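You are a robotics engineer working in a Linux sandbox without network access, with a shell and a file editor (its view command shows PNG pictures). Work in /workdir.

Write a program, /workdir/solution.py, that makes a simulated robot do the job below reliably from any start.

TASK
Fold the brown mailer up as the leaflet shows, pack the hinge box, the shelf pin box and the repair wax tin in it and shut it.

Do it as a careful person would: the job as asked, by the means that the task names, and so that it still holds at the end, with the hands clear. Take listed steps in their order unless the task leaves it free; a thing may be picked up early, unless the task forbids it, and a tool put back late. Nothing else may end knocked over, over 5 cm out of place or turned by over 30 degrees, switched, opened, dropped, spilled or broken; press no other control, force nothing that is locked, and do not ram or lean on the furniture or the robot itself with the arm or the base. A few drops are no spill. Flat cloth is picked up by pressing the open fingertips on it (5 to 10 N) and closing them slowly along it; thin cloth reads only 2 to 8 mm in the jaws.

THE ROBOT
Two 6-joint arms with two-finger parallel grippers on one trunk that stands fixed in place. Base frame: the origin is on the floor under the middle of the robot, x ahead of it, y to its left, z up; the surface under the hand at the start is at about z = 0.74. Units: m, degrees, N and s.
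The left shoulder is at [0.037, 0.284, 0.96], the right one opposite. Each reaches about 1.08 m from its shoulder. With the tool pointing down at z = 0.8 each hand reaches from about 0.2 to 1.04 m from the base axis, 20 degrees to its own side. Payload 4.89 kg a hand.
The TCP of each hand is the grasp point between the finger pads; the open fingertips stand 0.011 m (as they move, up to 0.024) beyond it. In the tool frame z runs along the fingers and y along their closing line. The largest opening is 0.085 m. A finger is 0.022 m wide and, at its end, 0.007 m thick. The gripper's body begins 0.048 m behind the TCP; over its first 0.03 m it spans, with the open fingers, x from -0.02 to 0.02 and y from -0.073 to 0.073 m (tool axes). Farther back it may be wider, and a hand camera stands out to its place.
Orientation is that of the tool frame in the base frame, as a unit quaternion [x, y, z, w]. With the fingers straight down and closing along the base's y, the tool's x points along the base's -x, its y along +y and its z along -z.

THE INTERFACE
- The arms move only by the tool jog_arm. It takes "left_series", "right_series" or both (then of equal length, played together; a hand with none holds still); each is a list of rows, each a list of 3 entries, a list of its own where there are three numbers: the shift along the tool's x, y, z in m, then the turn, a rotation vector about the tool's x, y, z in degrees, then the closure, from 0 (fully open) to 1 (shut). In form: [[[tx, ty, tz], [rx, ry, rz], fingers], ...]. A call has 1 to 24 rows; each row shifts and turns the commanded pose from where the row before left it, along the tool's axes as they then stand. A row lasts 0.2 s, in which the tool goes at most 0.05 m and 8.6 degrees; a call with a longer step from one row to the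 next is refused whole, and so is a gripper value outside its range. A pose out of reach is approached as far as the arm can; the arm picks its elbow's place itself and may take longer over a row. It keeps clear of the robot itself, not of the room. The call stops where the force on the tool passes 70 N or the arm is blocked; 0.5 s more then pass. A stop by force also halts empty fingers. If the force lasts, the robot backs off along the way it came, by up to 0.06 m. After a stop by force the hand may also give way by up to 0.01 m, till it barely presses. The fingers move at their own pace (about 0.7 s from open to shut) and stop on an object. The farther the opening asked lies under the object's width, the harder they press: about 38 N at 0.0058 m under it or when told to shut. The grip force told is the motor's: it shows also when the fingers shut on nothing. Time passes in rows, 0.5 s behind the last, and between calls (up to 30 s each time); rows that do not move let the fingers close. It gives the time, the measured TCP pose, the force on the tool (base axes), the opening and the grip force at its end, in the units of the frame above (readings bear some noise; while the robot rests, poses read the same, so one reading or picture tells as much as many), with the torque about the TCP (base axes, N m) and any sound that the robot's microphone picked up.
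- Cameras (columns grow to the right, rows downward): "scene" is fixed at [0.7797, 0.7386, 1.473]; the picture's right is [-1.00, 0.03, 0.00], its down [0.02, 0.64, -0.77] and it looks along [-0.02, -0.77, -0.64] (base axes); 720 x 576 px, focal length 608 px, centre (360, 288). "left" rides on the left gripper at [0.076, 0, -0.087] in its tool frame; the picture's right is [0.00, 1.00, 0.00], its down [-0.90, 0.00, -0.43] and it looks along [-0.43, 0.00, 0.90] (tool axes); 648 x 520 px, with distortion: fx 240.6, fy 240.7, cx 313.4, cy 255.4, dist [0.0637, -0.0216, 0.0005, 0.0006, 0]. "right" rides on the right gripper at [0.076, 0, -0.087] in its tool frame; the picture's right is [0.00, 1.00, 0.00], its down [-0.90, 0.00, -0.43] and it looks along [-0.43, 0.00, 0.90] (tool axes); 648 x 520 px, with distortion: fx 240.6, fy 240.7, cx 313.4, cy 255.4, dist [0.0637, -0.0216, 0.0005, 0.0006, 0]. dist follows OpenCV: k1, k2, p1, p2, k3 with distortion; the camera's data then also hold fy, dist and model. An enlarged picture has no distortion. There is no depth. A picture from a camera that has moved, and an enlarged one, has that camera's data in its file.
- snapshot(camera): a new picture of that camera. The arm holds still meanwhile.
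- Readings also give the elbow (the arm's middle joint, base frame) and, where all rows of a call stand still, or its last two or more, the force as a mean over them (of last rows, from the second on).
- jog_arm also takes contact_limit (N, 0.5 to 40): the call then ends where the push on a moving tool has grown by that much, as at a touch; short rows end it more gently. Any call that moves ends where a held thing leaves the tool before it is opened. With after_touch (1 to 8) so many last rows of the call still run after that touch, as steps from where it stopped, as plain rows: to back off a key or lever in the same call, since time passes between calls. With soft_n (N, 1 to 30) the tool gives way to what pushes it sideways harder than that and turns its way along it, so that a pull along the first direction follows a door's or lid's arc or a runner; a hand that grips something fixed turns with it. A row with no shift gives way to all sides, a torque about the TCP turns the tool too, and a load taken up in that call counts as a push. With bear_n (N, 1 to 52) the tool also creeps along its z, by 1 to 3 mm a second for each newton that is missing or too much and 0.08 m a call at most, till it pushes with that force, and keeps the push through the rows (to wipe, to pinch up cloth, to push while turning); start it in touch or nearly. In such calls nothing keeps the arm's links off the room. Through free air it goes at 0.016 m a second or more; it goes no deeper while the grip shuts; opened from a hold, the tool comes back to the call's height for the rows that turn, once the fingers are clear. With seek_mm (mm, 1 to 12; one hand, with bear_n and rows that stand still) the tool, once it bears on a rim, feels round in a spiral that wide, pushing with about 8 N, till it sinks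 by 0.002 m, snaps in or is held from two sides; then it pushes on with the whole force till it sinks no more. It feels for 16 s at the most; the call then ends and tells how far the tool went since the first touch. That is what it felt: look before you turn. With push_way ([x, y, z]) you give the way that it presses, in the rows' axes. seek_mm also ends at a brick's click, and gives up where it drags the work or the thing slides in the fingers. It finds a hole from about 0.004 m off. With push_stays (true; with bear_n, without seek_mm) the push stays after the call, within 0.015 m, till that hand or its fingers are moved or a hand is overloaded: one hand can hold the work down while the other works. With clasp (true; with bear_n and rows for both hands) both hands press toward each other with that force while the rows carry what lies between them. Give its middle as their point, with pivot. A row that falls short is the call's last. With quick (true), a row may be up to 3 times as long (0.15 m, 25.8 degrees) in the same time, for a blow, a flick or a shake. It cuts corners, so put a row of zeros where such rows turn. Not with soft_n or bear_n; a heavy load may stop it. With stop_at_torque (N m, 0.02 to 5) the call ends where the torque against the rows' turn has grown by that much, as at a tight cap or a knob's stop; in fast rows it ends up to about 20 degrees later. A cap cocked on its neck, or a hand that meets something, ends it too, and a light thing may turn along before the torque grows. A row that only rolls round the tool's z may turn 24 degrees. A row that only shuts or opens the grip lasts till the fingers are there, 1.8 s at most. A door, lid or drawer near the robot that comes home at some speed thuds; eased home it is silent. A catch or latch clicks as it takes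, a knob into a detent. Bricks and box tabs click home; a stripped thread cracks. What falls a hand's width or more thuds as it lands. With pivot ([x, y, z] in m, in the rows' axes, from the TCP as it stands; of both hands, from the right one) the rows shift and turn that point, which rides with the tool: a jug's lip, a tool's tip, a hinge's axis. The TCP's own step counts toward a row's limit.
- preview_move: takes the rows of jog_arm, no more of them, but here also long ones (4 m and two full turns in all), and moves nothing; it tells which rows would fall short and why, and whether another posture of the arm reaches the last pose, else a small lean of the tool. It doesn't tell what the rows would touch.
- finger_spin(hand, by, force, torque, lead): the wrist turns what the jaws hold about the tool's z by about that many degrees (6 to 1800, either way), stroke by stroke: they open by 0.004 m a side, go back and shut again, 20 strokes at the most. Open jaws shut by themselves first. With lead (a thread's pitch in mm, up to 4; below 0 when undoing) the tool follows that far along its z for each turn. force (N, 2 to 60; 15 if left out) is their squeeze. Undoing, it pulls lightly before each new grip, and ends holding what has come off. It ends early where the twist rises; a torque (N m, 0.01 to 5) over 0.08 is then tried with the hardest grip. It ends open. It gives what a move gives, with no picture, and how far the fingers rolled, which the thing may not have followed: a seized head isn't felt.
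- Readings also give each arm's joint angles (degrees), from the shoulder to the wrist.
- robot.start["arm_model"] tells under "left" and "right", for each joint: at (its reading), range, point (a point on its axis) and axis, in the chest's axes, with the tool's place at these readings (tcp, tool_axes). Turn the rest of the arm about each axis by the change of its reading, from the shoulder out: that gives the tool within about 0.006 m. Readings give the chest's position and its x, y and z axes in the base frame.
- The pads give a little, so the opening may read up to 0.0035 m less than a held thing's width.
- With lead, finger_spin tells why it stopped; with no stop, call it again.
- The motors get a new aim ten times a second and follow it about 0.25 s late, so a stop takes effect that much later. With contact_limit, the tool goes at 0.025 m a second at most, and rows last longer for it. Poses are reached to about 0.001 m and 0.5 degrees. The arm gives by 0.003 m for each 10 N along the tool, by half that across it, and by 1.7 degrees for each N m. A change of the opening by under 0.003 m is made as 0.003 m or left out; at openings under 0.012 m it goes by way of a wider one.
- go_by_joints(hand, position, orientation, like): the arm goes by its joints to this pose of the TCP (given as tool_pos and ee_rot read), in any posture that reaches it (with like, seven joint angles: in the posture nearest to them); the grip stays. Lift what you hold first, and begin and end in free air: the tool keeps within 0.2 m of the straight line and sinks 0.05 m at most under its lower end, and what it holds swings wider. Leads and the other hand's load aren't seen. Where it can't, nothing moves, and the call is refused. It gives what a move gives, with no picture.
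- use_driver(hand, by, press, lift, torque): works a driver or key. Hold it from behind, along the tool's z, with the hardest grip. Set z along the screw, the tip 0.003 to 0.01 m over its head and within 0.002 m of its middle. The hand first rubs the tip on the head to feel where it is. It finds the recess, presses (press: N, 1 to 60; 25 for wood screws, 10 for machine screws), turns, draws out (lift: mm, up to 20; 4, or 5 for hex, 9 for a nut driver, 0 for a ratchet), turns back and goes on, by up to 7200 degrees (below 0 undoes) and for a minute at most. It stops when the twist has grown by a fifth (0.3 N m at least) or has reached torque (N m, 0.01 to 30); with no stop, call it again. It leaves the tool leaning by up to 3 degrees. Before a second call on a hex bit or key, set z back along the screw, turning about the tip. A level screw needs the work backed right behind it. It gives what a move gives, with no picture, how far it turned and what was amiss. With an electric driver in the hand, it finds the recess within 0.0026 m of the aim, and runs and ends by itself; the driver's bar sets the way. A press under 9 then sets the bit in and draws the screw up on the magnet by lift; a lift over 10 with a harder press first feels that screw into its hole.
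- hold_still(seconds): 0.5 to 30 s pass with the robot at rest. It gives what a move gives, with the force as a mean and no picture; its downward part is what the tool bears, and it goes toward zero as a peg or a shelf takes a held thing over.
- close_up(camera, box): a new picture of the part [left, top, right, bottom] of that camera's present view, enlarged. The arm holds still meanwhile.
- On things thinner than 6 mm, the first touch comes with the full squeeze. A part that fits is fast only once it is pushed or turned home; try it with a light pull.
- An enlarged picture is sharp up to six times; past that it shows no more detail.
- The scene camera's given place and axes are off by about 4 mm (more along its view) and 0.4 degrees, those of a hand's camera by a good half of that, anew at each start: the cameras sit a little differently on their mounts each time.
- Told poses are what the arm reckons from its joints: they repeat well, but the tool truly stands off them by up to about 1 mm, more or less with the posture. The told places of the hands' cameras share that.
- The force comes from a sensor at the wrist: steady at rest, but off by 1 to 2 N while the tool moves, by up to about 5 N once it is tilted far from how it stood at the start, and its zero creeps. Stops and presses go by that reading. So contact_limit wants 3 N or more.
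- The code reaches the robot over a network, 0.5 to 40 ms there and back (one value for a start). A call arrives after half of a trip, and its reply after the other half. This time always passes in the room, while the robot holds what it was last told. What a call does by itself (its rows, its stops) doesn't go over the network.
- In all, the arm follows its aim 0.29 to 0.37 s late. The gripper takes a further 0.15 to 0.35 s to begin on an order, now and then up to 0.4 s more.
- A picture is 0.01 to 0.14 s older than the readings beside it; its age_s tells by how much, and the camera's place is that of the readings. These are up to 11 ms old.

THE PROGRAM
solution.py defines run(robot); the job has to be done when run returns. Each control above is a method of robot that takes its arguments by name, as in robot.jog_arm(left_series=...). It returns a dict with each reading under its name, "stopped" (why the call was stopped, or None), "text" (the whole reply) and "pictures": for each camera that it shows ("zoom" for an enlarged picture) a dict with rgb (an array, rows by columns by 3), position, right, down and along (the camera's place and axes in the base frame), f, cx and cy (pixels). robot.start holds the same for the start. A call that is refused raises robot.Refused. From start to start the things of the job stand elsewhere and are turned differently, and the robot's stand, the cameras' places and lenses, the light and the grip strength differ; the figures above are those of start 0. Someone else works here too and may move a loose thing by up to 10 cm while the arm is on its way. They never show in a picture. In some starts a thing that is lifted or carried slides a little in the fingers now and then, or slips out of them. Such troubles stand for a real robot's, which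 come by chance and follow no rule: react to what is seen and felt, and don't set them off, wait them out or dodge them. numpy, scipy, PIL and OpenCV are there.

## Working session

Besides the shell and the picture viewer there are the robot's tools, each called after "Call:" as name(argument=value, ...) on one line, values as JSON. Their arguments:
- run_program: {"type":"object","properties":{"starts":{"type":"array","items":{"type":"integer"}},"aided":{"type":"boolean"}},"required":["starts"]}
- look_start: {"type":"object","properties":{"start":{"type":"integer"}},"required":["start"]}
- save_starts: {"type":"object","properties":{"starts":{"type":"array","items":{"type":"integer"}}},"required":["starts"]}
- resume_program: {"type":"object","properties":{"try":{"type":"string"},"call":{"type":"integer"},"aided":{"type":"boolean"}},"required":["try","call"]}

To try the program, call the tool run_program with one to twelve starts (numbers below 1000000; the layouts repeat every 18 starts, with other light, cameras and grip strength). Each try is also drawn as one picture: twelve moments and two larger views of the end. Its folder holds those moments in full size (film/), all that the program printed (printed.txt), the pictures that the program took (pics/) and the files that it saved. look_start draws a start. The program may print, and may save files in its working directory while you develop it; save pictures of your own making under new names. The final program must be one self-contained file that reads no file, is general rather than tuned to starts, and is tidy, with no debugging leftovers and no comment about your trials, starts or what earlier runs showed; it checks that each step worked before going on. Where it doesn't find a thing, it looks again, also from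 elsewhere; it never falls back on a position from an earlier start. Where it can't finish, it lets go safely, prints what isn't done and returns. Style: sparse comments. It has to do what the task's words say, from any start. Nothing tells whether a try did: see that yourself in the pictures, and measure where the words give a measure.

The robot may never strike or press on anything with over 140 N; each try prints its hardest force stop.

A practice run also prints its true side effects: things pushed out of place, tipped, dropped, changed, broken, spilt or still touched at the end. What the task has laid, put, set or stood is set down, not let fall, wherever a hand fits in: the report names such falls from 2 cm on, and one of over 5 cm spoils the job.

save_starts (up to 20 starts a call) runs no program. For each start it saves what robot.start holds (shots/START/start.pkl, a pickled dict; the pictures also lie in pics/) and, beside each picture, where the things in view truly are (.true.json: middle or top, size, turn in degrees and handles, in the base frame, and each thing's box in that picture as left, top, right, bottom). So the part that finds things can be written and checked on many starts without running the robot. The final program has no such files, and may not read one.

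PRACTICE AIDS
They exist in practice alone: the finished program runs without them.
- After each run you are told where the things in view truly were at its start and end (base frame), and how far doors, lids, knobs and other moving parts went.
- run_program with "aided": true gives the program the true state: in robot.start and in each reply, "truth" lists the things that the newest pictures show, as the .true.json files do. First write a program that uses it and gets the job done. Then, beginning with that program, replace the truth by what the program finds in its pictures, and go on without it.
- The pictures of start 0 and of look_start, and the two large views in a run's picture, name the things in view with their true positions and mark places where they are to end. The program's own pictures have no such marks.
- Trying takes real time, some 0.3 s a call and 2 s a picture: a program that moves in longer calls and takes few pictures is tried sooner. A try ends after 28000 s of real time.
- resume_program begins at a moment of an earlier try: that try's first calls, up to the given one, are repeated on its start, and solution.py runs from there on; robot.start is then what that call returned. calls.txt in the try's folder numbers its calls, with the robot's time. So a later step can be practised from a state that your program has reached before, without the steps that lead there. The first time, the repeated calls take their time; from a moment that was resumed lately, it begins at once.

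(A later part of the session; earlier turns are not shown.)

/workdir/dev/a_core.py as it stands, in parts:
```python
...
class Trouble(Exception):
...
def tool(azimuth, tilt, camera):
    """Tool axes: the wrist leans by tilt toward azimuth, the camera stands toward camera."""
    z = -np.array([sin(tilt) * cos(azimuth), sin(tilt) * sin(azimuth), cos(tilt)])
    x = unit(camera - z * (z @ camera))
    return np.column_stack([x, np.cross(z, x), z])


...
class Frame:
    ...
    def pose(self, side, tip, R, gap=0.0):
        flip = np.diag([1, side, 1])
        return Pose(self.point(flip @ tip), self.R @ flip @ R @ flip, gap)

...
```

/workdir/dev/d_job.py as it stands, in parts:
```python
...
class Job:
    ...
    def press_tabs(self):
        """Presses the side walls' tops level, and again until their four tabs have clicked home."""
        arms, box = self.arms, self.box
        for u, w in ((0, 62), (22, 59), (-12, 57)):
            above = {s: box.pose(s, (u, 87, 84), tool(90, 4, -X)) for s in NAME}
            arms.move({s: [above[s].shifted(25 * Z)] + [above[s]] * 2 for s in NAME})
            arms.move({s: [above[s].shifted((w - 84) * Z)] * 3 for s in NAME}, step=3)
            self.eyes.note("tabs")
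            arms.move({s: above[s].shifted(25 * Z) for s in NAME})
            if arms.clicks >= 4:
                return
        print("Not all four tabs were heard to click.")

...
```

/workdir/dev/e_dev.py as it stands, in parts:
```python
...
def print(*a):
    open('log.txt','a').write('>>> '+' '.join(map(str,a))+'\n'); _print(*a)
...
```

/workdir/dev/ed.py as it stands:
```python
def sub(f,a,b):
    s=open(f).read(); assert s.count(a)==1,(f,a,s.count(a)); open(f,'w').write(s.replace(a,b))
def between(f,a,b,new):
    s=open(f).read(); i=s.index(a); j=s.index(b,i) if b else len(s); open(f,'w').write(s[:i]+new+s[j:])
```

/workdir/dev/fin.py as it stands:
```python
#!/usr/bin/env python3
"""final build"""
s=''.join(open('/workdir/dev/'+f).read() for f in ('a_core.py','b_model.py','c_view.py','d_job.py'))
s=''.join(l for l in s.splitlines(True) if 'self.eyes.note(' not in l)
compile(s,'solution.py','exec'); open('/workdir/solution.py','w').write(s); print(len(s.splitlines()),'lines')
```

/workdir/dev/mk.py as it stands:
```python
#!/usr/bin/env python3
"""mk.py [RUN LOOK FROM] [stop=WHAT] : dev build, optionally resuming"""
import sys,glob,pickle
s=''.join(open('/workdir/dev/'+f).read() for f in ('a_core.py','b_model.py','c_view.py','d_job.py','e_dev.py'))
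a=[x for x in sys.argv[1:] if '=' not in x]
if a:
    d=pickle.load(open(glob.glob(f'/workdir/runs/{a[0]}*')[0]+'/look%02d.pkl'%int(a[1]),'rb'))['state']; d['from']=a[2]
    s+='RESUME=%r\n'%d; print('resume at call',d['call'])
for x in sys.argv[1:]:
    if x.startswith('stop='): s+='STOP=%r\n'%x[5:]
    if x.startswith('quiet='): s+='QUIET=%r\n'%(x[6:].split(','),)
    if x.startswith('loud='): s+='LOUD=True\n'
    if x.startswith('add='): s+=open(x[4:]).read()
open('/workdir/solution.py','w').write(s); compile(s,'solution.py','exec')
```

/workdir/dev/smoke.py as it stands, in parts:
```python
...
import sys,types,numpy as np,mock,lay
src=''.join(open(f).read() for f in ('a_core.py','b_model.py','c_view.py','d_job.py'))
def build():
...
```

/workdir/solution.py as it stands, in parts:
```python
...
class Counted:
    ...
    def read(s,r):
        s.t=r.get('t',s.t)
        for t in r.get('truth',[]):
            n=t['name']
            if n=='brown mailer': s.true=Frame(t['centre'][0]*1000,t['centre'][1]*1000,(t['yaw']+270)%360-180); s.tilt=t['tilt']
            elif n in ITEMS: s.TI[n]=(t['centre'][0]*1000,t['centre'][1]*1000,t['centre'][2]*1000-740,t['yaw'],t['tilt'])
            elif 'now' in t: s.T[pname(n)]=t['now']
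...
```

```bash
cd /workdir/dev; python3 - <<'E'
from ed import *
sub('d_job.py','box.pose(s, (u, 87, 84), tool(90, 4, -X))','box.pose(s, (u, 85, 84), tool(90, 2, -X))')
E
grep -n "^\[" /workdir/runs/043_start4/log.txt | sed -n 8,12p | cut -c1-120; grep -n "^\[" /workdir/runs/043_start2/log.txt | sed -n 8,12p | cut -c1-120;  python3 smoke.py 4 16 2>&1 | tail
```

```text
8:[7] c96 t248 M(671,110,-0.9) F=89 B=93 stand the walls uprigh
9:[8] c103 t264 M(656,99,0.2) Rfe=94/88 bring the blank to the
12:[9] c120 t308 M(658,100,-0.2) Lo=39 Ro=39 Rfe=87 raise the side walls
15:[10] c131 t339 M(656,99,-0.3) B=90 Lo=89 Lt=82/78 Li=89/102 Lbe=88 Ro=90 Rt=84/78 Ri=90/102 lock the side walls
18:[11] c140 t360 M(711,98,-0.3) set the box in from th
8:[7] c95 t241 M(674,-30,-1.5) F=92 B=93 stand the walls uprigh
9:[8] c102 t256 M(657,-30,-0.3) bring the blank to the
12:[9] c119 t299 M(660,-29,-0.6) Lo=39 Lbe=86 Ro=41 raise the side walls
16:[10] c131 t332 M(657,-29,-1.2) F=89 B=90 Lo=90 Lt=83 Li=88/98 Ro=90 Rt=84/81 Ri=89/98 Rbe=92/90 lock the side walls
18:[11] c140 t353 M(711,-28,-0.3) set the box in from th
--- 4
--- 16
Not all four tabs were heard to click.
The mailer is folded, packed and shut.
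Not all four tabs were heard to click.
The mailer is folded, packed and shut.
```

```bash
cd /workdir/dev; ./mk.py 043_start4 10 "set the box" "stop=set the box" loud=1; cat > h3.py <<'E'
_ins=Job.insist
def _i(s,what,*a,**k):
    if 'set the box' in what:
        s.skip=None; s.press_tabs(); raise Trouble('test')
    return _ins(s,what,*a,**k)
Job.insist=_i
E
./mk.py 043_start4 10 "set the box" loud=1 add=h3.py
```

```text
resume at call 131
resume at call 131
```

Call:
resume_program(try="043_start4", call=131, aided=true)

```text
start 4: the program ran to its end; ended at 350 s after 5 calls; force stops 0; side effects: none; picture: runs/044_start4/film.png
truly, at the start (base frame, m): brown mailer middle [0.761, 0.145, 0.741], turned -124.0 degrees; hinge box middle [0.75, -0.184, 0.749], turned 131.0 degrees; brown mailer inside top [0.765, 0.143, 0.743], turned -124.0 degrees; shelf pin box middle [0.864, -0.168, 0.748], turned -58.0 degrees; repair wax tin middle [0.785, 0.487, 0.748], turned -115.0 degrees; brown mailer front wall middle [0.689, 0.194, 0.741], turned to 0.0 degrees (shut 90.0, open 0.0); brown mailer left front ear middle [0.753, 0.287, 0.741], turned to -0.0 degrees (shut 90.0, open 0.0); brown mailer right front ear middle [0.626, 0.098, 0.741], turned to -0.0 degrees (shut 90.0, open 0.0); brown mailer right inner wall middle [0.65, -0.021, 0.741], turned to 0.0 degrees (shut 90.0, open 0.0); brown mailer right wall top middle [0.67, 0.009, 0.741], turned to 0.0 degrees (shut 90.0, open 0.0); brown mailer left outer wall middle [0.832, 0.25, 0.741], turned to -0.0 degrees (shut 90.0, open 0.0); brown mailer right outer wall middle [0.691, 0.039, 0.741], turned to -0.0 degrees (shut 90.0, open 0.0); brown mailer left wall top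 middle [0.853, 0.281, 0.741], turned to 0.0 degrees (shut 90.0, open 0.0); brown mailer left inner wall middle [0.873, 0.311, 0.741], turned to 0.0 degrees (shut 90.0, open 0.0); brown mailer right back ear middle [0.769, 0.002, 0.741], turned to 0.0 degrees (shut 90.0, open 0.0); brown mailer back wall middle [0.834, 0.096, 0.741], turned to -0.0 degrees (shut 90.0, open 0.0)
truly, at the end (base frame, m): brown mailer middle [0.656, 0.101, 0.741], turned -90.0 degrees; hinge box middle [0.75, -0.184, 0.749], turned 131.0 degrees; brown mailer inside top [0.66, 0.101, 0.743], turned -90.0 degrees; shelf pin box middle [0.864, -0.168, 0.748], turned -58.0 degrees; repair wax tin middle [0.785, 0.487, 0.748], turned -115.0 degrees; brown mailer tuck flap middle [0.734, 0.101, 0.941], turned to 1.0 degrees (shut 90.0, open 0.0); brown mailer left lid wing middle [0.719, 0.208, 0.86], turned to 0.8 degrees (shut 90.0, open 0.0); brown mailer right lid wing middle [0.719, -0.006, 0.86], turned to 0.7 degrees (shut 90.0, open 0.0); brown mailer lid middle [0.72, 0.101, 0.86], turned to -10.0 degrees (shut 90.0, open 0.0); brown mailer left wall top middle [0.656, 0.191, 0.808], turned to 93.7 degrees (shut 90.0, open 0.0); brown mailer right wall top middle [0.656, 0.011, 0.809], turned to 81.9 degrees (shut 90.0, open 0.0); brown mailer left inner wall middle [0.656, 0.187, 0.775], turned to 85.6 degrees (shut 90.0, open 0.0); brown mailer left outer wall middle [0.656, 0.194, 0.775], turned to 89.6 degrees (shut 90.0, open 0.0); brown mailer right inner wall middle [0.656, 0.014, 0.777], turned to 97.4 degrees (shut 90.0, open 0.0); brown mailer right outer wall middle [0.656, 0.007, 0.775], turned to 89.6 degrees (shut 90.0, open 0.0); brown mailer left back ear middle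 [0.686, 0.191, 0.774], turned to 89.5 degrees (shut 90.0, open 0.0)
truly, parts that move: brown mailer front wall turns from 90 (shut) to 0 (open) degrees: 0 at the start, -1.5 to 159.1 on the way, 90.6 at the end; brown mailer left front ear turns from 90 (shut) to 0 (open) degrees: -0 at the start, -71.8 to 159.6 on the way, 89.5 at the end; brown mailer right front ear turns from 90 (shut) to 0 (open) degrees: -0 at the start, -71.8 to 153.7 on the way, 89.5 at the end; brown mailer right inner wall turns from 90 (shut) to 0 (open) degrees: 0 at the start, 0 to 108.6 on the way, 97.4 at the end; brown mailer right wall top turns from 90 (shut) to 0 (open) degrees: 0 at the start, 0 to 99.1 on the way, 81.9 at the end; brown mailer left outer wall turns from 90 (shut) to 0 (open) degrees: -0 at the start, -0 to 90.4 on the way, 89.6 at the end; brown mailer right outer wall turns from 90 (shut) to 0 (open) degrees: -0 at the start, -0 to 90.4 on the way, 89.6 at the end; brown mailer left wall top turns from 90 (shut) to 0 (open) degrees: 0 at the start, -0.1 to 99 on the way, 93.7 at the end
   call 133 heard: click, click, click, click
   tabs: Lbe=90 Lfe=90 Li=86 Lo=90 Lt=95 Rbe=90 Rfe=90 Ri=98 Ro=90 Rt=82 lF[-2  0 14] rF[-2  1 13]
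Not done: test.
```

```bash
cd /workdir/dev; python3 - <<'E'
from ed import *
sub('d_job.py','box.pose(s, (u, 85, 84), tool(90, 2, -X))','box.pose(s, (u, 82.5, 84), tool(90, 2, -X))')
E
./mk.py 043_start4 10 "set the box" loud=1 add=h3.py
```

```text
resume at call 131
```

Call:
resume_program(try="043_start4", call=131, aided=true)

```text
start 4: the program ran to its end; ended at 350 s after 5 calls; force stops 0; side effects: none; picture: runs/045_start4/film.png
truly, at the start (base frame, m): brown mailer middle [0.761, 0.145, 0.741], turned -124.0 degrees; hinge box middle [0.75, -0.184, 0.749], turned 131.0 degrees; brown mailer inside top [0.765, 0.143, 0.743], turned -124.0 degrees; shelf pin box middle [0.864, -0.168, 0.748], turned -58.0 degrees; repair wax tin middle [0.785, 0.487, 0.748], turned -115.0 degrees; brown mailer front wall middle [0.689, 0.194, 0.741], turned to 0.0 degrees (shut 90.0, open 0.0); brown mailer left front ear middle [0.753, 0.287, 0.741], turned to -0.0 degrees (shut 90.0, open 0.0); brown mailer right front ear middle [0.626, 0.098, 0.741], turned to -0.0 degrees (shut 90.0, open 0.0); brown mailer right inner wall middle [0.65, -0.021, 0.741], turned to 0.0 degrees (shut 90.0, open 0.0); brown mailer right wall top middle [0.67, 0.009, 0.741], turned to 0.0 degrees (shut 90.0, open 0.0); brown mailer left outer wall middle [0.832, 0.25, 0.741], turned to -0.0 degrees (shut 90.0, open 0.0); brown mailer right outer wall middle [0.691, 0.039, 0.741], turned to -0.0 degrees (shut 90.0, open 0.0); brown mailer left wall top middle [0.853, 0.281, 0.741], turned to 0.0 degrees (shut 90.0, open 0.0); brown mailer left inner wall middle [0.873, 0.311, 0.741], turned to 0.0 degrees (shut 90.0, open 0.0); brown mailer right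 back ear middle [0.769, 0.002, 0.741], turned to 0.0 degrees (shut 90.0, open 0.0); brown mailer back wall middle [0.834, 0.096, 0.741], turned to -0.0 degrees (shut 90.0, open 0.0)
truly, at the end (base frame, m): brown mailer middle [0.656, 0.101, 0.741], turned -90.0 degrees; hinge box middle [0.75, -0.184, 0.749], turned 131.0 degrees; brown mailer inside top [0.66, 0.101, 0.743], turned -90.0 degrees; shelf pin box middle [0.864, -0.168, 0.748], turned -58.0 degrees; repair wax tin middle [0.785, 0.487, 0.748], turned -115.0 degrees; brown mailer tuck flap middle [0.734, 0.101, 0.941], turned to 1.0 degrees (shut 90.0, open 0.0); brown mailer left lid wing middle [0.719, 0.207, 0.86], turned to 0.8 degrees (shut 90.0, open 0.0); brown mailer right lid wing middle [0.719, -0.006, 0.86], turned to 0.7 degrees (shut 90.0, open 0.0); brown mailer lid middle [0.72, 0.101, 0.86], turned to -10.0 degrees (shut 90.0, open 0.0); brown mailer left wall top middle [0.656, 0.191, 0.809], turned to 83.1 degrees (shut 90.0, open 0.0); brown mailer right wall top middle [0.656, 0.01, 0.809], turned to 82.8 degrees (shut 90.0, open 0.0); brown mailer left inner wall middle [0.656, 0.187, 0.776], turned to 96.2 degrees (shut 90.0, open 0.0); brown mailer left outer wall middle [0.656, 0.194, 0.775], turned to 89.6 degrees (shut 90.0, open 0.0); brown mailer right inner wall middle [0.656, 0.014, 0.776], turned to 96.6 degrees (shut 90.0, open 0.0); brown mailer right outer wall middle [0.656, 0.007, 0.775], turned to 89.6 degrees (shut 90.0, open 0.0); brown mailer right back ear middle [0.686, 0.01, 0.774], turned to 89.5 degrees (shut 90.0, open 0.0)
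truly, parts that move: brown mailer front wall turns from 90 (shut) to 0 (open) degrees: 0 at the start, 0 to 90.6 on the way, 90.6 at the end; brown mailer left front ear turns from 90 (shut) to 0 (open) degrees: -0 at the start, -0 to -0 on the way, -0 at the end; brown mailer right front ear turns from 90 (shut) to 0 (open) degrees: -0 at the start, -0 to -0 on the way, -0 at the end; brown mailer right inner wall turns from 90 (shut) to 0 (open) degrees: 0 at the start, 0 to 101.6 on the way, 96.6 at the end; brown mailer right wall top turns from 90 (shut) to 0 (open) degrees: 0 at the start, 0 to 82.8 on the way, 82.8 at the end; brown mailer left outer wall turns from 90 (shut) to 0 (open) degrees: -0 at the start, -0 to 90.1 on the way, 89.6 at the end; brown mailer right outer wall turns from 90 (shut) to 0 (open) degrees: -0 at the start, -0 to 90.1 on the way, 89.6 at the end; brown mailer left wall top turns from 90 (shut) to 0 (open) degrees: 0 at the start, 0 to 83.1 on the way, 83.1 at the end
   call 133 heard: click, click, click, click
   tabs: Lbe=90 Li=97 Lo=90 Lt=83 lid=-10 Rbe=90 Ri=97 Ro=90 Rt=83 lF[-2  1 10] rF[-2  1 12]
Not done: test.
```

```bash
cd /workdir/dev; python3 - <<'E'
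from ed import *
sub('d_job.py','box.pose(s, (u, 82.5, 84), tool(90, 2, -X))','box.pose(s, (u, 85.5, 84), tool(90, 2, -X))')
sub('d_job.py','((0, 62), (22, 59), (-12, 57))','((0, 58), (22, 56), (-12, 55))')
E
./mk.py 043_start4 10 "set the box" loud=1 add=h3.py
```

```text
resume at call 131
```

Call:
resume_program(try="043_start4", call=131, aided=true)

```text
start 4: the program ran to its end; ended at 350 s after 5 calls; force stops 0; side effects: none; picture: runs/046_start4/film.png
truly, at the start (base frame, m): brown mailer middle [0.761, 0.145, 0.741], turned -124.0 degrees; hinge box middle [0.75, -0.184, 0.749], turned 131.0 degrees; brown mailer inside top [0.765, 0.143, 0.743], turned -124.0 degrees; shelf pin box middle [0.864, -0.168, 0.748], turned -58.0 degrees; repair wax tin middle [0.785, 0.487, 0.748], turned -115.0 degrees; brown mailer front wall middle [0.689, 0.194, 0.741], turned to 0.0 degrees (shut 90.0, open 0.0); brown mailer left front ear middle [0.753, 0.287, 0.741], turned to -0.0 degrees (shut 90.0, open 0.0); brown mailer right front ear middle [0.626, 0.098, 0.741], turned to -0.0 degrees (shut 90.0, open 0.0); brown mailer right inner wall middle [0.65, -0.021, 0.741], turned to 0.0 degrees (shut 90.0, open 0.0); brown mailer right wall top middle [0.67, 0.009, 0.741], turned to 0.0 degrees (shut 90.0, open 0.0); brown mailer left outer wall middle [0.832, 0.25, 0.741], turned to -0.0 degrees (shut 90.0, open 0.0); brown mailer right outer wall middle [0.691, 0.039, 0.741], turned to -0.0 degrees (shut 90.0, open 0.0); brown mailer left wall top middle [0.853, 0.281, 0.741], turned to 0.0 degrees (shut 90.0, open 0.0); brown mailer left inner wall middle [0.873, 0.311, 0.741], turned to 0.0 degrees (shut 90.0, open 0.0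); brown mailer right back ear middle [0.769, 0.002, 0.741], turned to 0.0 degrees (shut 90.0, open 0.0); brown mailer back wall middle [0.834, 0.096, 0.741], turned to -0.0 degrees (shut 90.0, open 0.0)
truly, at the end (base frame, m): brown mailer middle [0.656, 0.101, 0.741], turned -90.0 degrees; hinge box middle [0.75, -0.184, 0.749], turned 131.0 degrees; brown mailer inside top [0.66, 0.101, 0.743], turned -90.0 degrees; shelf pin box middle [0.864, -0.168, 0.748], turned -58.0 degrees; repair wax tin middle [0.785, 0.487, 0.748], turned -115.0 degrees; brown mailer tuck flap middle [0.734, 0.101, 0.941], turned to 1.0 degrees (shut 90.0, open 0.0); brown mailer left lid wing middle [0.719, 0.207, 0.86], turned to 0.8 degrees (shut 90.0, open 0.0); brown mailer right lid wing middle [0.719, -0.006, 0.86], turned to 0.7 degrees (shut 90.0, open 0.0); brown mailer lid middle [0.72, 0.101, 0.86], turned to -10.0 degrees (shut 90.0, open 0.0); brown mailer left wall top middle [0.656, 0.191, 0.808], turned to 93.8 degrees (shut 90.0, open 0.0); brown mailer right wall top middle [0.656, 0.01, 0.808], turned to 92.3 degrees (shut 90.0, open 0.0); brown mailer left inner wall middle [0.656, 0.187, 0.775], turned to 85.6 degrees (shut 90.0, open 0.0); brown mailer left outer wall middle [0.656, 0.194, 0.775], turned to 89.6 degrees (shut 90.0, open 0.0); brown mailer right inner wall middle [0.656, 0.014, 0.775], turned to 87.1 degrees (shut 90.0, open 0.0); brown mailer right outer wall middle [0.656, 0.007, 0.775], turned to 89.6 degrees (shut 90.0, open 0.0); brown mailer right back ear middle [0.686, 0.01, 0.774], turned to 89.5 degrees (shut 90.0, open 0.0)
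truly, parts that move: brown mailer front wall turns from 90 (shut) to 0 (open) degrees: 0 at the start, 0 to 90.6 on the way, 90.6 at the end; brown mailer left front ear turns from 90 (shut) to 0 (open) degrees: -0 at the start, -0 to -0 on the way, -0 at the end; brown mailer right front ear turns from 90 (shut) to 0 (open) degrees: -0 at the start, -0 to -0 on the way, -0 at the end; brown mailer right inner wall turns from 90 (shut) to 0 (open) degrees: 0 at the start, 0 to 101.6 on the way, 87.1 at the end; brown mailer right wall top turns from 90 (shut) to 0 (open) degrees: 0 at the start, 0 to 93.2 on the way, 92.3 at the end; brown mailer left outer wall turns from 90 (shut) to 0 (open) degrees: -0 at the start, -0 to 89.7 on the way, 89.6 at the end; brown mailer right outer wall turns from 90 (shut) to 0 (open) degrees: -0 at the start, -0 to 90 on the way, 89.6 at the end; brown mailer left wall top turns from 90 (shut) to 0 (open) degrees: 0 at the start, 0 to 94.8 on the way, 93.8 at the end
   call 133 heard: click, click, click, click
   tabs: Lbe=90 Li=86 Lo=90 Lt=95 lid=-10 Rbe=90 Ri=87 Ro=90 Rt=93 rF[-4  1 20]
Not done: test.
```

```bash
cd /workdir/dev; python3 - <<'E'
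from ed import *
sub('d_job.py','box.pose(s, (u, 85.5, 84), tool(90, 2, -X))','box.pose(s, (u, 86, 84), tool(90, 2, -X))')
E
find /workdir -iname "*leaf*" | head; ls /tmp/*.png | head -40; find /workdir/runs -name "*zoom*.png" | head
```

```text
/tmp/l.png
/tmp/m.png
/tmp/m0.png
/tmp/m1.png
/tmp/m2.png
/workdir/runs/023_start0/pics/151_zoom.png
/workdir/runs/023_start0/pics/142_zoom.png
/workdir/runs/023_start0/pics/133_zoom.png
/workdir/runs/023_start0/pics/156_zoom.png
/workdir/runs/023_start0/pics/135_zoom.png
/workdir/runs/023_start0/pics/064_zoom.png
/workdir/runs/023_start0/pics/140_zoom.png
/workdir/runs/023_start0/pics/074_zoom.png
/workdir/runs/023_start0/pics/120_zoom.png
/workdir/runs/023_start0/pics/100_zoom.png
```

```bash
cd /workdir/runs; ls -d 00[1-4]*; find 00[1-3]* -name "*zoom*.png" | head -8; python3 -c "
from PIL import Image
print(Image.open('/tmp/l.png').size)"
```

```text
002_start0
003_start0
004_start0
002_start0/pics/004_zoom.png
002_start0/pics/003_zoom.png
003_start0/pics/004_zoom.png
003_start0/pics/008_zoom.png
003_start0/pics/005_zoom.png
003_start0/pics/012_zoom.png
003_start0/pics/007_zoom.png
003_start0/pics/009_zoom.png
(1944, 1560)
```

View /tmp/l.png

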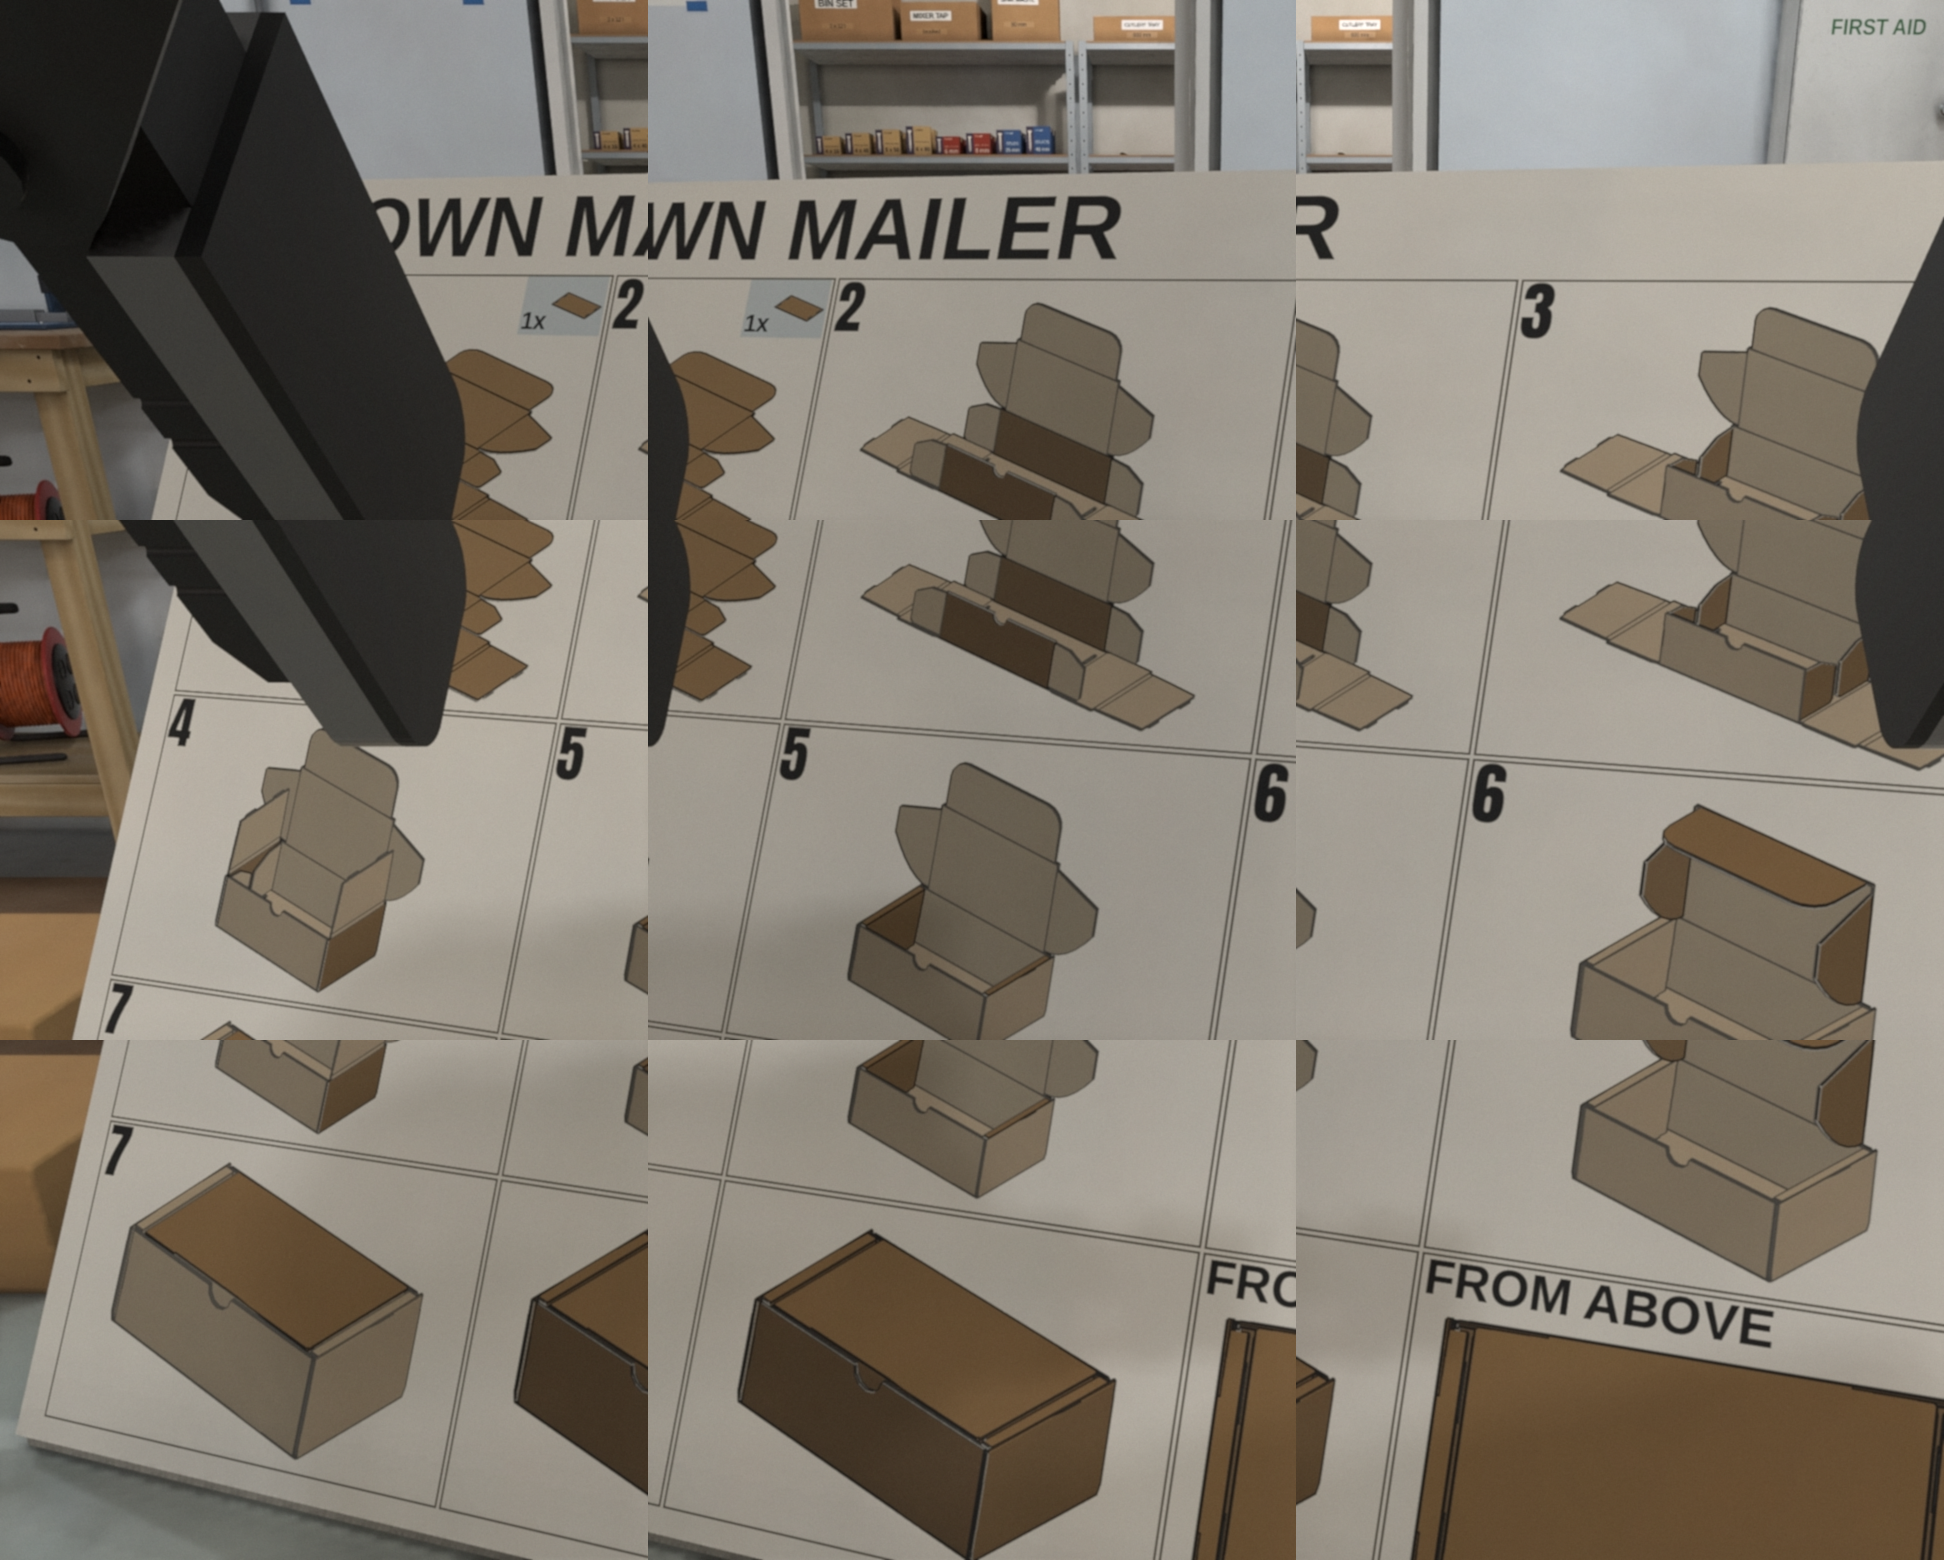

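```bash
cd /workdir/dev; cat h2.py; ./mk.py 035_start8 12 pack add=h2.py
```

```text
_td=Job.tidy; DONE=set()
def td(s):
    if s.skip: return
    for name,g in ((HINGES,(-12,66,0)),(TIN,(-30,-62,0)),(PINS,(-25,-4,0))):
        if name in s.eyes.packed and name not in DONE:
            DONE.add(name); it=s.eyes.packed[name]; at=s.box.local(it.origin); log('   TEST shove',name)
            s.hold_rim(LEFT if at[1]>0 else RIGHT); s.shove(RIGHT if at[1]>0 else LEFT,it,at,s.box.point(g),tool(110,np.clip(abs(at[1])/2,8,26),-X),3); s.unhold(LEFT if at[1]>0 else RIGHT); s.eyes.look({})
    _td(s)
Job.tidy=td
resume at call 148
```

Call:
resume_program(try="035_start8", call=148, aided=true)

```text
start 8: the program ran to its end; ended at 731 s after 180 calls; force stops 0; side effects: none; picture: runs/047_start8/film.png
truly, at the start (base frame, m): brown mailer middle [0.759, 0.026, 0.741], turned -120.0 degrees; hinge box middle [0.763, -0.322, 0.749], turned 155.0 degrees; brown mailer inside top [0.762, 0.024, 0.743], turned -120.0 degrees; shelf pin box middle [0.887, -0.273, 0.748], turned -83.0 degrees; repair wax tin middle [0.814, 0.386, 0.748], turned -93.0 degrees; brown mailer right inner wall middle [0.659, -0.147, 0.741], turned to 0.0 degrees (shut 90.0, open 0.0); brown mailer right wall top middle [0.677, -0.116, 0.741], turned to -0.0 degrees (shut 90.0, open 0.0); brown mailer right outer wall middle [0.695, -0.084, 0.741], turned to -0.0 degrees (shut 90.0, open 0.0); brown mailer right back ear middle [0.777, -0.116, 0.741], turned to 0.0 degrees (shut 90.0, open 0.0); brown mailer front wall middle [0.683, 0.069, 0.741], turned to 0.0 degrees (shut 90.0, open 0.0); brown mailer right lid wing middle [0.856, -0.153, 0.741], turned to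 0.0 degrees (shut 90.0, open 0.0); brown mailer left front ear middle [0.741, 0.168, 0.741], turned to -0.0 degrees (shut 90.0, open 0.0); brown mailer right front ear middle [0.627, -0.03, 0.741], turned to -0.0 degrees (shut 90.0, open 0.0)
truly, at the end (base frame, m): brown mailer right wall top middle [0.716, -0.051, 0.809], turned to 85.2 degrees (shut 90.0, open 0.0); brown mailer left wall top middle [0.716, 0.129, 0.809], turned to 88.1 degrees (shut 90.0, open 0.0); brown mailer left outer wall middle [0.716, 0.133, 0.775], turned to 89.6 degrees (shut 90.0, open 0.0); brown mailer right outer wall middle [0.716, -0.054, 0.775], turned to 89.6 degrees (shut 90.0, open 0.0); brown mailer left lid wing middle [0.718, 0.121, 0.781], turned to 89.9 degrees (shut 90.0, open 0.0); brown mailer right lid wing middle [0.717, -0.043, 0.781], turned to 90.7 degrees (shut 90.0, open 0.0); brown mailer right inner wall middle [0.716, -0.047, 0.776], turned to 94.1 degrees (shut 90.0, open 0.0); brown mailer left inner wall middle [0.716, 0.125, 0.776], turned to 91.3 degrees (shut 90.0, open 0.0); brown mailer lid middle [0.716, 0.039, 0.806], turned to 91.3 degrees (shut 90.0, open 0.0); brown mailer front wall middle [0.661, 0.039, 0.775], turned to 89.2 degrees (shut 90.0, open 0.0); brown mailer tuck flap middle [0.664, 0.039, 0.774], turned to 88.3 degrees (shut 90.0, open 0.0); brown mailer back wall middle [0.769, 0.039, 0.775], turned to 91.1 degrees (shut 90.0, open 0.0)
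truly, parts that move: brown mailer right inner wall turns from 90 (shut) to 0 (open) degrees: 0 at the start, 0 to 94.8 on the way, 94.1 at the end; brown mailer right wall top turns from 90 (shut) to 0 (open) degrees: -0 at the start, -0 to 85.3 on the way, 85.2 at the end; brown mailer right outer wall turns from 90 (shut) to 0 (open) degrees: -0 at the start, -0 to 90.4 on the way, 89.6 at the end; brown mailer right back ear turns from 90 (shut) to 0 (open) degrees: 0 at the start, 0 to 90 on the way, 89.5 at the end; brown mailer front wall turns from 90 (shut) to 0 (open) degrees: 0 at the start, 0 to 90.6 on the way, 89.2 at the end; brown mailer right lid wing turns from 90 (shut) to 0 (open) degrees: 0 at the start, 0 to 157 on the way, 90.7 at the end; brown mailer left front ear turns from 90 (shut) to 0 (open) degrees: -0 at the start, -0 to -0 on the way, -0 at the end; brown mailer right front ear turns from 90 (shut) to 0 (open) degrees: -0 at the start, -0 to 89.8 on the way, 89.5 at the end
The mailer is folded, packed and shut.
```

```bash
cd /workdir/dev; grep "TEST\|shoved\|inside\|>>>\|!call" /workdir/runs/047_start8/log.txt | cut -c1-150; ./fin.py; grep -n "note(\|truth\|open(" ../solution.py; sed -n '/def press_tabs/,/def packing_place/p' ../solution.py; python3 - <<'E'
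import ast,sys
src=open('/workdir/solution.py').read(); t=ast.parse(src)
names=[n.id for n in ast.walk(t) if isinstance(n,ast.Name)]+[n.attr for n in ast.walk(t) if isinstance(n,ast.Attribute)]
for n in ast.walk(t):
    if isinstance(n,(ast.FunctionDef,ast.ClassDef)) and n.name not in names and not n.name.startswith('__'): print('unused',n.name)
    if isinstance(n,ast.FunctionDef):
        used={x.id for x in ast.walk(n) if isinstance(x,ast.Name) and isinstance(x.ctx,ast.Load)}
        for x in ast.walk(n):
            if isinstance(x,ast.Name) and isinstance(x.ctx,ast.Store) and x.id not in used and x.id!='_': print('unused var',n.name,x.id)
        for a in n.args.args:
            if a.arg not in used and a.arg!='self': print('unused arg',n.name,a.arg)
E
```

```text
   inside: hin(5,51,-2|2)
   TEST shove hinge box
   shoved: Lbe=90 Rfe=90 hin[-7 62 12] y179 t0 lF[-4  1 20] rF[ 0 -4  8]
   inside: hin(-6,62,-1|1)
   shoved: hin[ 0 50 12] y178 t0 lF[-4  1 20] rF[-5  1  6]
   inside: hin(1,51,-1|3)
   inside: hin(1,51,-2|3) rep(19,-49,68|2)
   TEST shove repair wax tin
   shoved: rep[-28 -61  11] y-92 t0 lF[5 2 8] rF[-4  0 20]
   inside: hin(1,51,-0|3) rep(-27,-60,-1|3)
   shoved: rep[ 20 -50  11] y-92 t0 lF[-3 -1  8]
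   inside: hin(1,51,-2|3) rep(20,-49,64|2)
   inside: hin(1,51,-2|3) rep(22,-50,14|4) she(-10,-5,-1|5)
   TEST shove shelf pin box
   shoved: she[-22  -5  11] y180 t0 lF[4 0 6]
   inside: hin(1,51,-1|3) rep(21,-49,60|2) she(-21,-4,0|4)
   shoved: she[-14  -5  11] y180 t0 lF[-4  1  9] rF[-6  0 20]
   inside: hin(1,51,-1|2) rep(22,-48,34|3) she(-14,-5,-1|5)
>>> The mailer is folded, packed and shut.
1159 lines
    def press_tabs(self):
        """Presses the side walls' tops level, and again until their four tabs have clicked home."""
        arms, box = self.arms, self.box
        for u, w in ((0, 58), (22, 56), (-12, 55)):
            above = {s: box.pose(s, (u, 86, 84), tool(90, 2, -X)) for s in NAME}
            arms.move({s: [above[s].shifted(25 * Z)] + [above[s]] * 2 for s in NAME})
            arms.move({s: [above[s].shifted((w - 84) * Z)] * 3 for s in NAME}, step=3)
            arms.move({s: above[s].shifted(25 * Z) for s in NAME})
            if arms.clicks >= 4:
                return
        print("Not all four tabs were heard to click.")

    def packing_place(self):
unused arg outer_walls attempt
unused arg roll_sides attempt
unused arg carry_in attempt
unused arg pack_next attempt
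unused arg fold_wings attempt
```

Call:
run_program(starts=[500,501,502,503,504,505,506,507,508,509,510,511])

```text
start 500: the program ran to its end; ended at 555 s after 236 calls; force stops 0; side effects: none; picture: runs/048_start500/film.png
truly, at the start (base frame, m): brown mailer middle [0.766, -0.057, 0.741], turned -76.0 degrees; hinge box middle [0.673, -0.356, 0.749], turned -101.0 degrees; brown mailer inside top [0.77, -0.056, 0.743], turned -76.0 degrees; shelf pin box middle [0.82, -0.344, 0.748], turned -92.0 degrees; repair wax tin middle [0.739, 0.365, 0.748], turned -58.0 degrees; brown mailer left front ear middle [0.655, 0.033, 0.741], turned to -0.0 degrees (shut 90.0, open 0.0); brown mailer left inner wall middle [0.718, 0.138, 0.741], turned to 0.0 degrees (shut 90.0, open 0.0); brown mailer left wall top middle [0.727, 0.102, 0.741], turned to 0.0 degrees (shut 90.0, open 0.0); brown mailer left outer wall middle [0.735, 0.067, 0.741], turned to -0.0 degrees (shut 90.0, open 0.0); brown mailer right front ear middle [0.71, -0.188, 0.741], turned to -0.0 degrees (shut 90.0, open 0.0); brown mailer front wall middle [0.682, -0.078, 0.741], turned to 0.0 degrees (shut 90.0, open 0.0); brown mailer right inner wall middle [0.815, -0.251, 0.741], turned to 0.0 degrees (shut 90.0, open 0.0); brown mailer right wall top middle [0.806, -0.216, 0.741], turned to 0.0 degrees (shut 90.0, open 0.0); brown mailer left back ear middle [0.822, 0.075, 0.741], turned to 0.0 degrees (shut 90.0, open 0.0); brown mailer right outer wall middle [0.797, -0.18, 0.741], turned to -0.0 degrees (shut 90.0, open 0.0)
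truly, at the end (base frame, m): brown mailer left wall top middle [0.693, 0.061, 0.808], turned to 93.1 degrees (shut 90.0, open 0.0); brown mailer right wall top middle [0.693, -0.12, 0.808], turned to 93.4 degrees (shut 90.0, open 0.0); brown mailer left outer wall middle [0.693, 0.064, 0.775], turned to 89.6 degrees (shut 90.0, open 0.0); brown mailer right outer wall middle [0.693, -0.123, 0.775], turned to 89.6 degrees (shut 90.0, open 0.0); brown mailer left lid wing middle [0.693, 0.052, 0.783], turned to 91.8 degrees (shut 90.0, open 0.0); brown mailer right lid wing middle [0.693, -0.111, 0.783], turned to 90.8 degrees (shut 90.0, open 0.0); brown mailer left inner wall middle [0.693, 0.057, 0.775], turned to 86.3 degrees (shut 90.0, open 0.0); brown mailer right inner wall middle [0.693, -0.116, 0.775], turned to 85.9 degrees (shut 90.0, open 0.0); brown mailer lid middle [0.693, -0.03, 0.808], turned to 89.4 degrees (shut 90.0, open 0.0); brown mailer tuck flap middle [0.641, -0.03, 0.778], turned to 90.2 degrees (shut 90.0, open 0.0); brown mailer front wall middle [0.638, -0.03, 0.775], turned to 89.3 degrees (shut 90.0, open 0.0); brown mailer back wall middle [0.746, -0.03, 0.775], turned to 91.1 degrees (shut 90.0, open 0.0)
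truly, parts that move: brown mailer left front ear turns from 90 (shut) to 0 (open) degrees: -0 at the start, -74 to 164.8 on the way, 89.5 at the end; brown mailer left inner wall turns from 90 (shut) to 0 (open) degrees: 0 at the start, 0 to 100.4 on the way, 86.3 at the end; brown mailer left wall top turns from 90 (shut) to 0 (open) degrees: 0 at the start, -0.1 to 99 on the way, 93.1 at the end; brown mailer left outer wall turns from 90 (shut) to 0 (open) degrees: -0 at the start, -0 to 90.5 on the way, 89.6 at the end; brown mailer right front ear turns from 90 (shut) to 0 (open) degrees: -0 at the start, -74 to 154.6 on the way, 89.5 at the end; brown mailer front wall turns from 90 (shut) to 0 (open) degrees: 0 at the start, -1.4 to 159.8 on the way, 89.3 at the end; brown mailer right inner wall turns from 90 (shut) to 0 (open) degrees: 0 at the start, 0 to 99.4 on the way, 85.9 at the end; brown mailer right wall top turns from 90 (shut) to 0 (open) degrees: 0 at the start, -0.1 to 99 on the way, 93.4 at the end
The mailer is folded, packed and shut.

start 501: the program ran to its end; ended at 545 s after 236 calls; force stops 0; side effects: none; picture: runs/048_start501/film.png
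truly, at the start (base frame, m): brown mailer middle [0.745, 0.177, 0.741], turned -86.0 degrees; hinge box middle [0.71, -0.186, 0.749], turned 33.0 degrees; brown mailer inside top [0.749, 0.177, 0.743], turned -86.0 degrees; shelf pin box middle [0.847, -0.217, 0.748], turned -115.0 degrees; repair wax tin middle [0.744, 0.463, 0.748], turned -105.0 degrees; brown mailer left inner wall middle [0.732, 0.377, 0.741], turned to 0.0 degrees (shut 90.0, open 0.0); brown mailer right front ear middle [0.666, 0.058, 0.741], turned to -0.0 degrees (shut 90.0, open 0.0); brown mailer left wall top middle [0.735, 0.341, 0.741], turned to 0.0 degrees (shut 90.0, open 0.0); brown mailer right inner wall middle [0.758, -0.023, 0.741], turned to 0.0 degrees (shut 90.0, open 0.0); brown mailer left outer wall middle [0.737, 0.304, 0.741], turned to -0.0 degrees (shut 90.0, open 0.0); brown mailer left front ear middle [0.652, 0.285, 0.741], turned to -0.0 degrees (shut 90.0, open 0.0); brown mailer right wall top middle [0.755, 0.014, 0.741], turned to 0.0 degrees (shut 90.0, open 0.0); brown mailer right outer wall middle [0.753, 0.05, 0.741], turned to -0.0 degrees (shut 90.0, open 0.0); brown mailer left back ear middle [0.824, 0.296, 0.741], turned to 0.0 degrees (shut 90.0, open 0.0); brown mailer front wall middle [0.658, 0.172, 0.741], turned to 0.0 degrees (shut 90.0, open 0.0); brown mailer left lid wing middle [0.911, 0.295, 0.741], turned to 0.0 degrees (shut 90.0, open 0.0)
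truly, at the end (base frame, m): brown mailer left wall top middle [0.691, 0.156, 0.808], turned to 92.7 degrees (shut 90.0, open 0.0); brown mailer right wall top middle [0.693, -0.024, 0.808], turned to 93.6 degrees (shut 90.0, open 0.0); brown mailer left outer wall middle [0.691, 0.16, 0.775], turned to 89.6 degrees (shut 90.0, open 0.0); brown mailer right outer wall middle [0.694, -0.027, 0.775], turned to 89.6 degrees (shut 90.0, open 0.0); brown mailer left lid wing middle [0.692, 0.148, 0.783], turned to 90.3 degrees (shut 90.0, open 0.0); brown mailer right lid wing middle [0.694, -0.016, 0.783], turned to 89.9 degrees (shut 90.0, open 0.0); brown mailer left inner wall middle [0.691, 0.152, 0.775], turned to 86.7 degrees (shut 90.0, open 0.0); brown mailer right inner wall middle [0.693, -0.02, 0.775], turned to 85.8 degrees (shut 90.0, open 0.0); brown mailer lid middle [0.692, 0.066, 0.807], turned to 90.0 degrees (shut 90.0, open 0.0); brown mailer tuck flap middle [0.641, 0.065, 0.776], turned to 89.7 degrees (shut 90.0, open 0.0); brown mailer front wall middle [0.638, 0.065, 0.775], turned to 89.2 degrees (shut 90.0, open 0.0); brown mailer back wall middle [0.745, 0.067, 0.775], turned to 91.1 degrees (shut 90.0, open 0.0)
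truly, parts that move: brown mailer left inner wall turns from 90 (shut) to 0 (open) degrees: 0 at the start, 0 to 109.4 on the way, 86.7 at the end; brown mailer right front ear turns from 90 (shut) to 0 (open) degrees: -0 at the start, -74.6 to 155.7 on the way, 89.5 at the end; brown mailer left wall top turns from 90 (shut) to 0 (open) degrees: 0 at the start, -0.1 to 99.1 on the way, 92.7 at the end; brown mailer right inner wall turns from 90 (shut) to 0 (open) degrees: 0 at the start, 0 to 108.7 on the way, 85.8 at the end; brown mailer left outer wall turns from 90 (shut) to 0 (open) degrees: -0 at the start, -0 to 90.4 on the way, 89.6 at the end; brown mailer left front ear turns from 90 (shut) to 0 (open) degrees: -0 at the start, -74.6 to 165.7 on the way, 89.5 at the end; brown mailer right wall top turns from 90 (shut) to 0 (open) degrees: 0 at the start, -0.1 to 99 on the way, 93.6 at the end; brown mailer right outer wall turns from 90 (shut) to 0 (open) degrees: -0 at the start, -0 to 90.4 on the way, 89.6 at the end
The mailer is folded, packed and shut.

start 502: the program ran to its end; ended at 644 s after 294 calls; force stops 0; side effects: none; picture: runs/048_start502/film.png
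truly, at the start (base frame, m): brown mailer middle [0.804, 0.219, 0.741], turned -37.0 degrees; hinge box middle [0.721, -0.233, 0.749], turned -145.0 degrees; brown mailer inside top [0.806, 0.223, 0.743], turned -37.0 degrees; shelf pin box middle [0.876, -0.173, 0.748], turned -84.0 degrees; repair wax tin middle [0.789, 0.508, 0.748], turned -94.0 degrees; brown mailer left inner wall middle [0.643, 0.339, 0.741], turned to 0.0 degrees (shut 90.0, open 0.0); brown mailer left wall top middle [0.672, 0.317, 0.741], turned to 0.0 degrees (shut 90.0, open 0.0); brown mailer left outer wall middle [0.702, 0.295, 0.741], turned to -0.0 degrees (shut 90.0, open 0.0); brown mailer left front ear middle [0.661, 0.218, 0.741], turned to -0.0 degrees (shut 90.0, open 0.0); brown mailer left back ear middle [0.764, 0.356, 0.741], turned to 0.0 degrees (shut 90.0, open 0.0); brown mailer front wall middle [0.752, 0.149, 0.741], turned to 0.0 degrees (shut 90.0, open 0.0); brown mailer left lid wing middle [0.822, 0.422, 0.741], turned to 0.0 degrees (shut 90.0, open 0.0)
truly, at the end (base frame, m): brown mailer left wall top middle [0.711, 0.149, 0.808], turned to 91.5 degrees (shut 90.0, open 0.0); brown mailer right wall top middle [0.71, -0.031, 0.808], turned to 92.2 degrees (shut 90.0, open 0.0); brown mailer left outer wall middle [0.711, 0.153, 0.775], turned to 89.6 degrees (shut 90.0, open 0.0); brown mailer right outer wall middle [0.71, -0.034, 0.775], turned to 89.6 degrees (shut 90.0, open 0.0); brown mailer right lid wing middle [0.711, -0.023, 0.783], turned to 89.1 degrees (shut 90.0, open 0.0); brown mailer left lid wing middle [0.712, 0.14, 0.783], turned to 91.7 degrees (shut 90.0, open 0.0); brown mailer left inner wall middle [0.711, 0.146, 0.775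], turned to 87.9 degrees (shut 90.0, open 0.0); brown mailer right inner wall middle [0.71, -0.027, 0.775], turned to 87.2 degrees (shut 90.0, open 0.0); brown mailer lid middle [0.711, 0.059, 0.807], turned to 90.2 degrees (shut 90.0, open 0.0); brown mailer tuck flap middle [0.659, 0.06, 0.776], turned to 89.5 degrees (shut 90.0, open 0.0); brown mailer front wall middle [0.656, 0.06, 0.775], turned to 89.2 degrees (shut 90.0, open 0.0); brown mailer back wall middle [0.764, 0.059, 0.775], turned to 91.1 degrees (shut 90.0, open 0.0)
truly, parts that move: brown mailer left inner wall turns from 90 (shut) to 0 (open) degrees: 0 at the start, 0 to 104.3 on the way, 87.9 at the end; brown mailer left wall top turns from 90 (shut) to 0 (open) degrees: 0 at the start, -0.1 to 99.2 on the way, 91.5 at the end; brown mailer left outer wall turns from 90 (shut) to 0 (open) degrees: -0 at the start, -0 to 90.4 on the way, 89.6 at the end; brown mailer left front ear turns from 90 (shut) to 0 (open) degrees: -0 at the start, -73.3 to 162 on the way, 89.5 at the end; brown mailer left back ear turns from 90 (shut) to 0 (open) degrees: 0 at the start, -70 to 149.5 on the way, 89.5 at the end; brown mailer front wall turns from 90 (shut) to 0 (open) degrees: 0 at the start, -1.6 to 159.6 on the way, 89.2 at the end; brown mailer left lid wing turns from 90 (shut) to 0 (open) degrees: 0 at the start, 0 to 158 on the way, 91.7 at the end; brown mailer back wall turns from 90 (shut) to 0 (open) degrees: -0 at the start, -0.5 to 158.6 on the way, 91.1 at the end
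Trying to pack the three things: the shelf pin box slipped out.
Trying to pack the three things: the shelf pin box slipped out.
The mailer is folded, packed and shut.

start 503: the program ran to its end; ended at 612 s after 263 calls; force stops 0; side effects: none; picture: runs/048_start503/film.png
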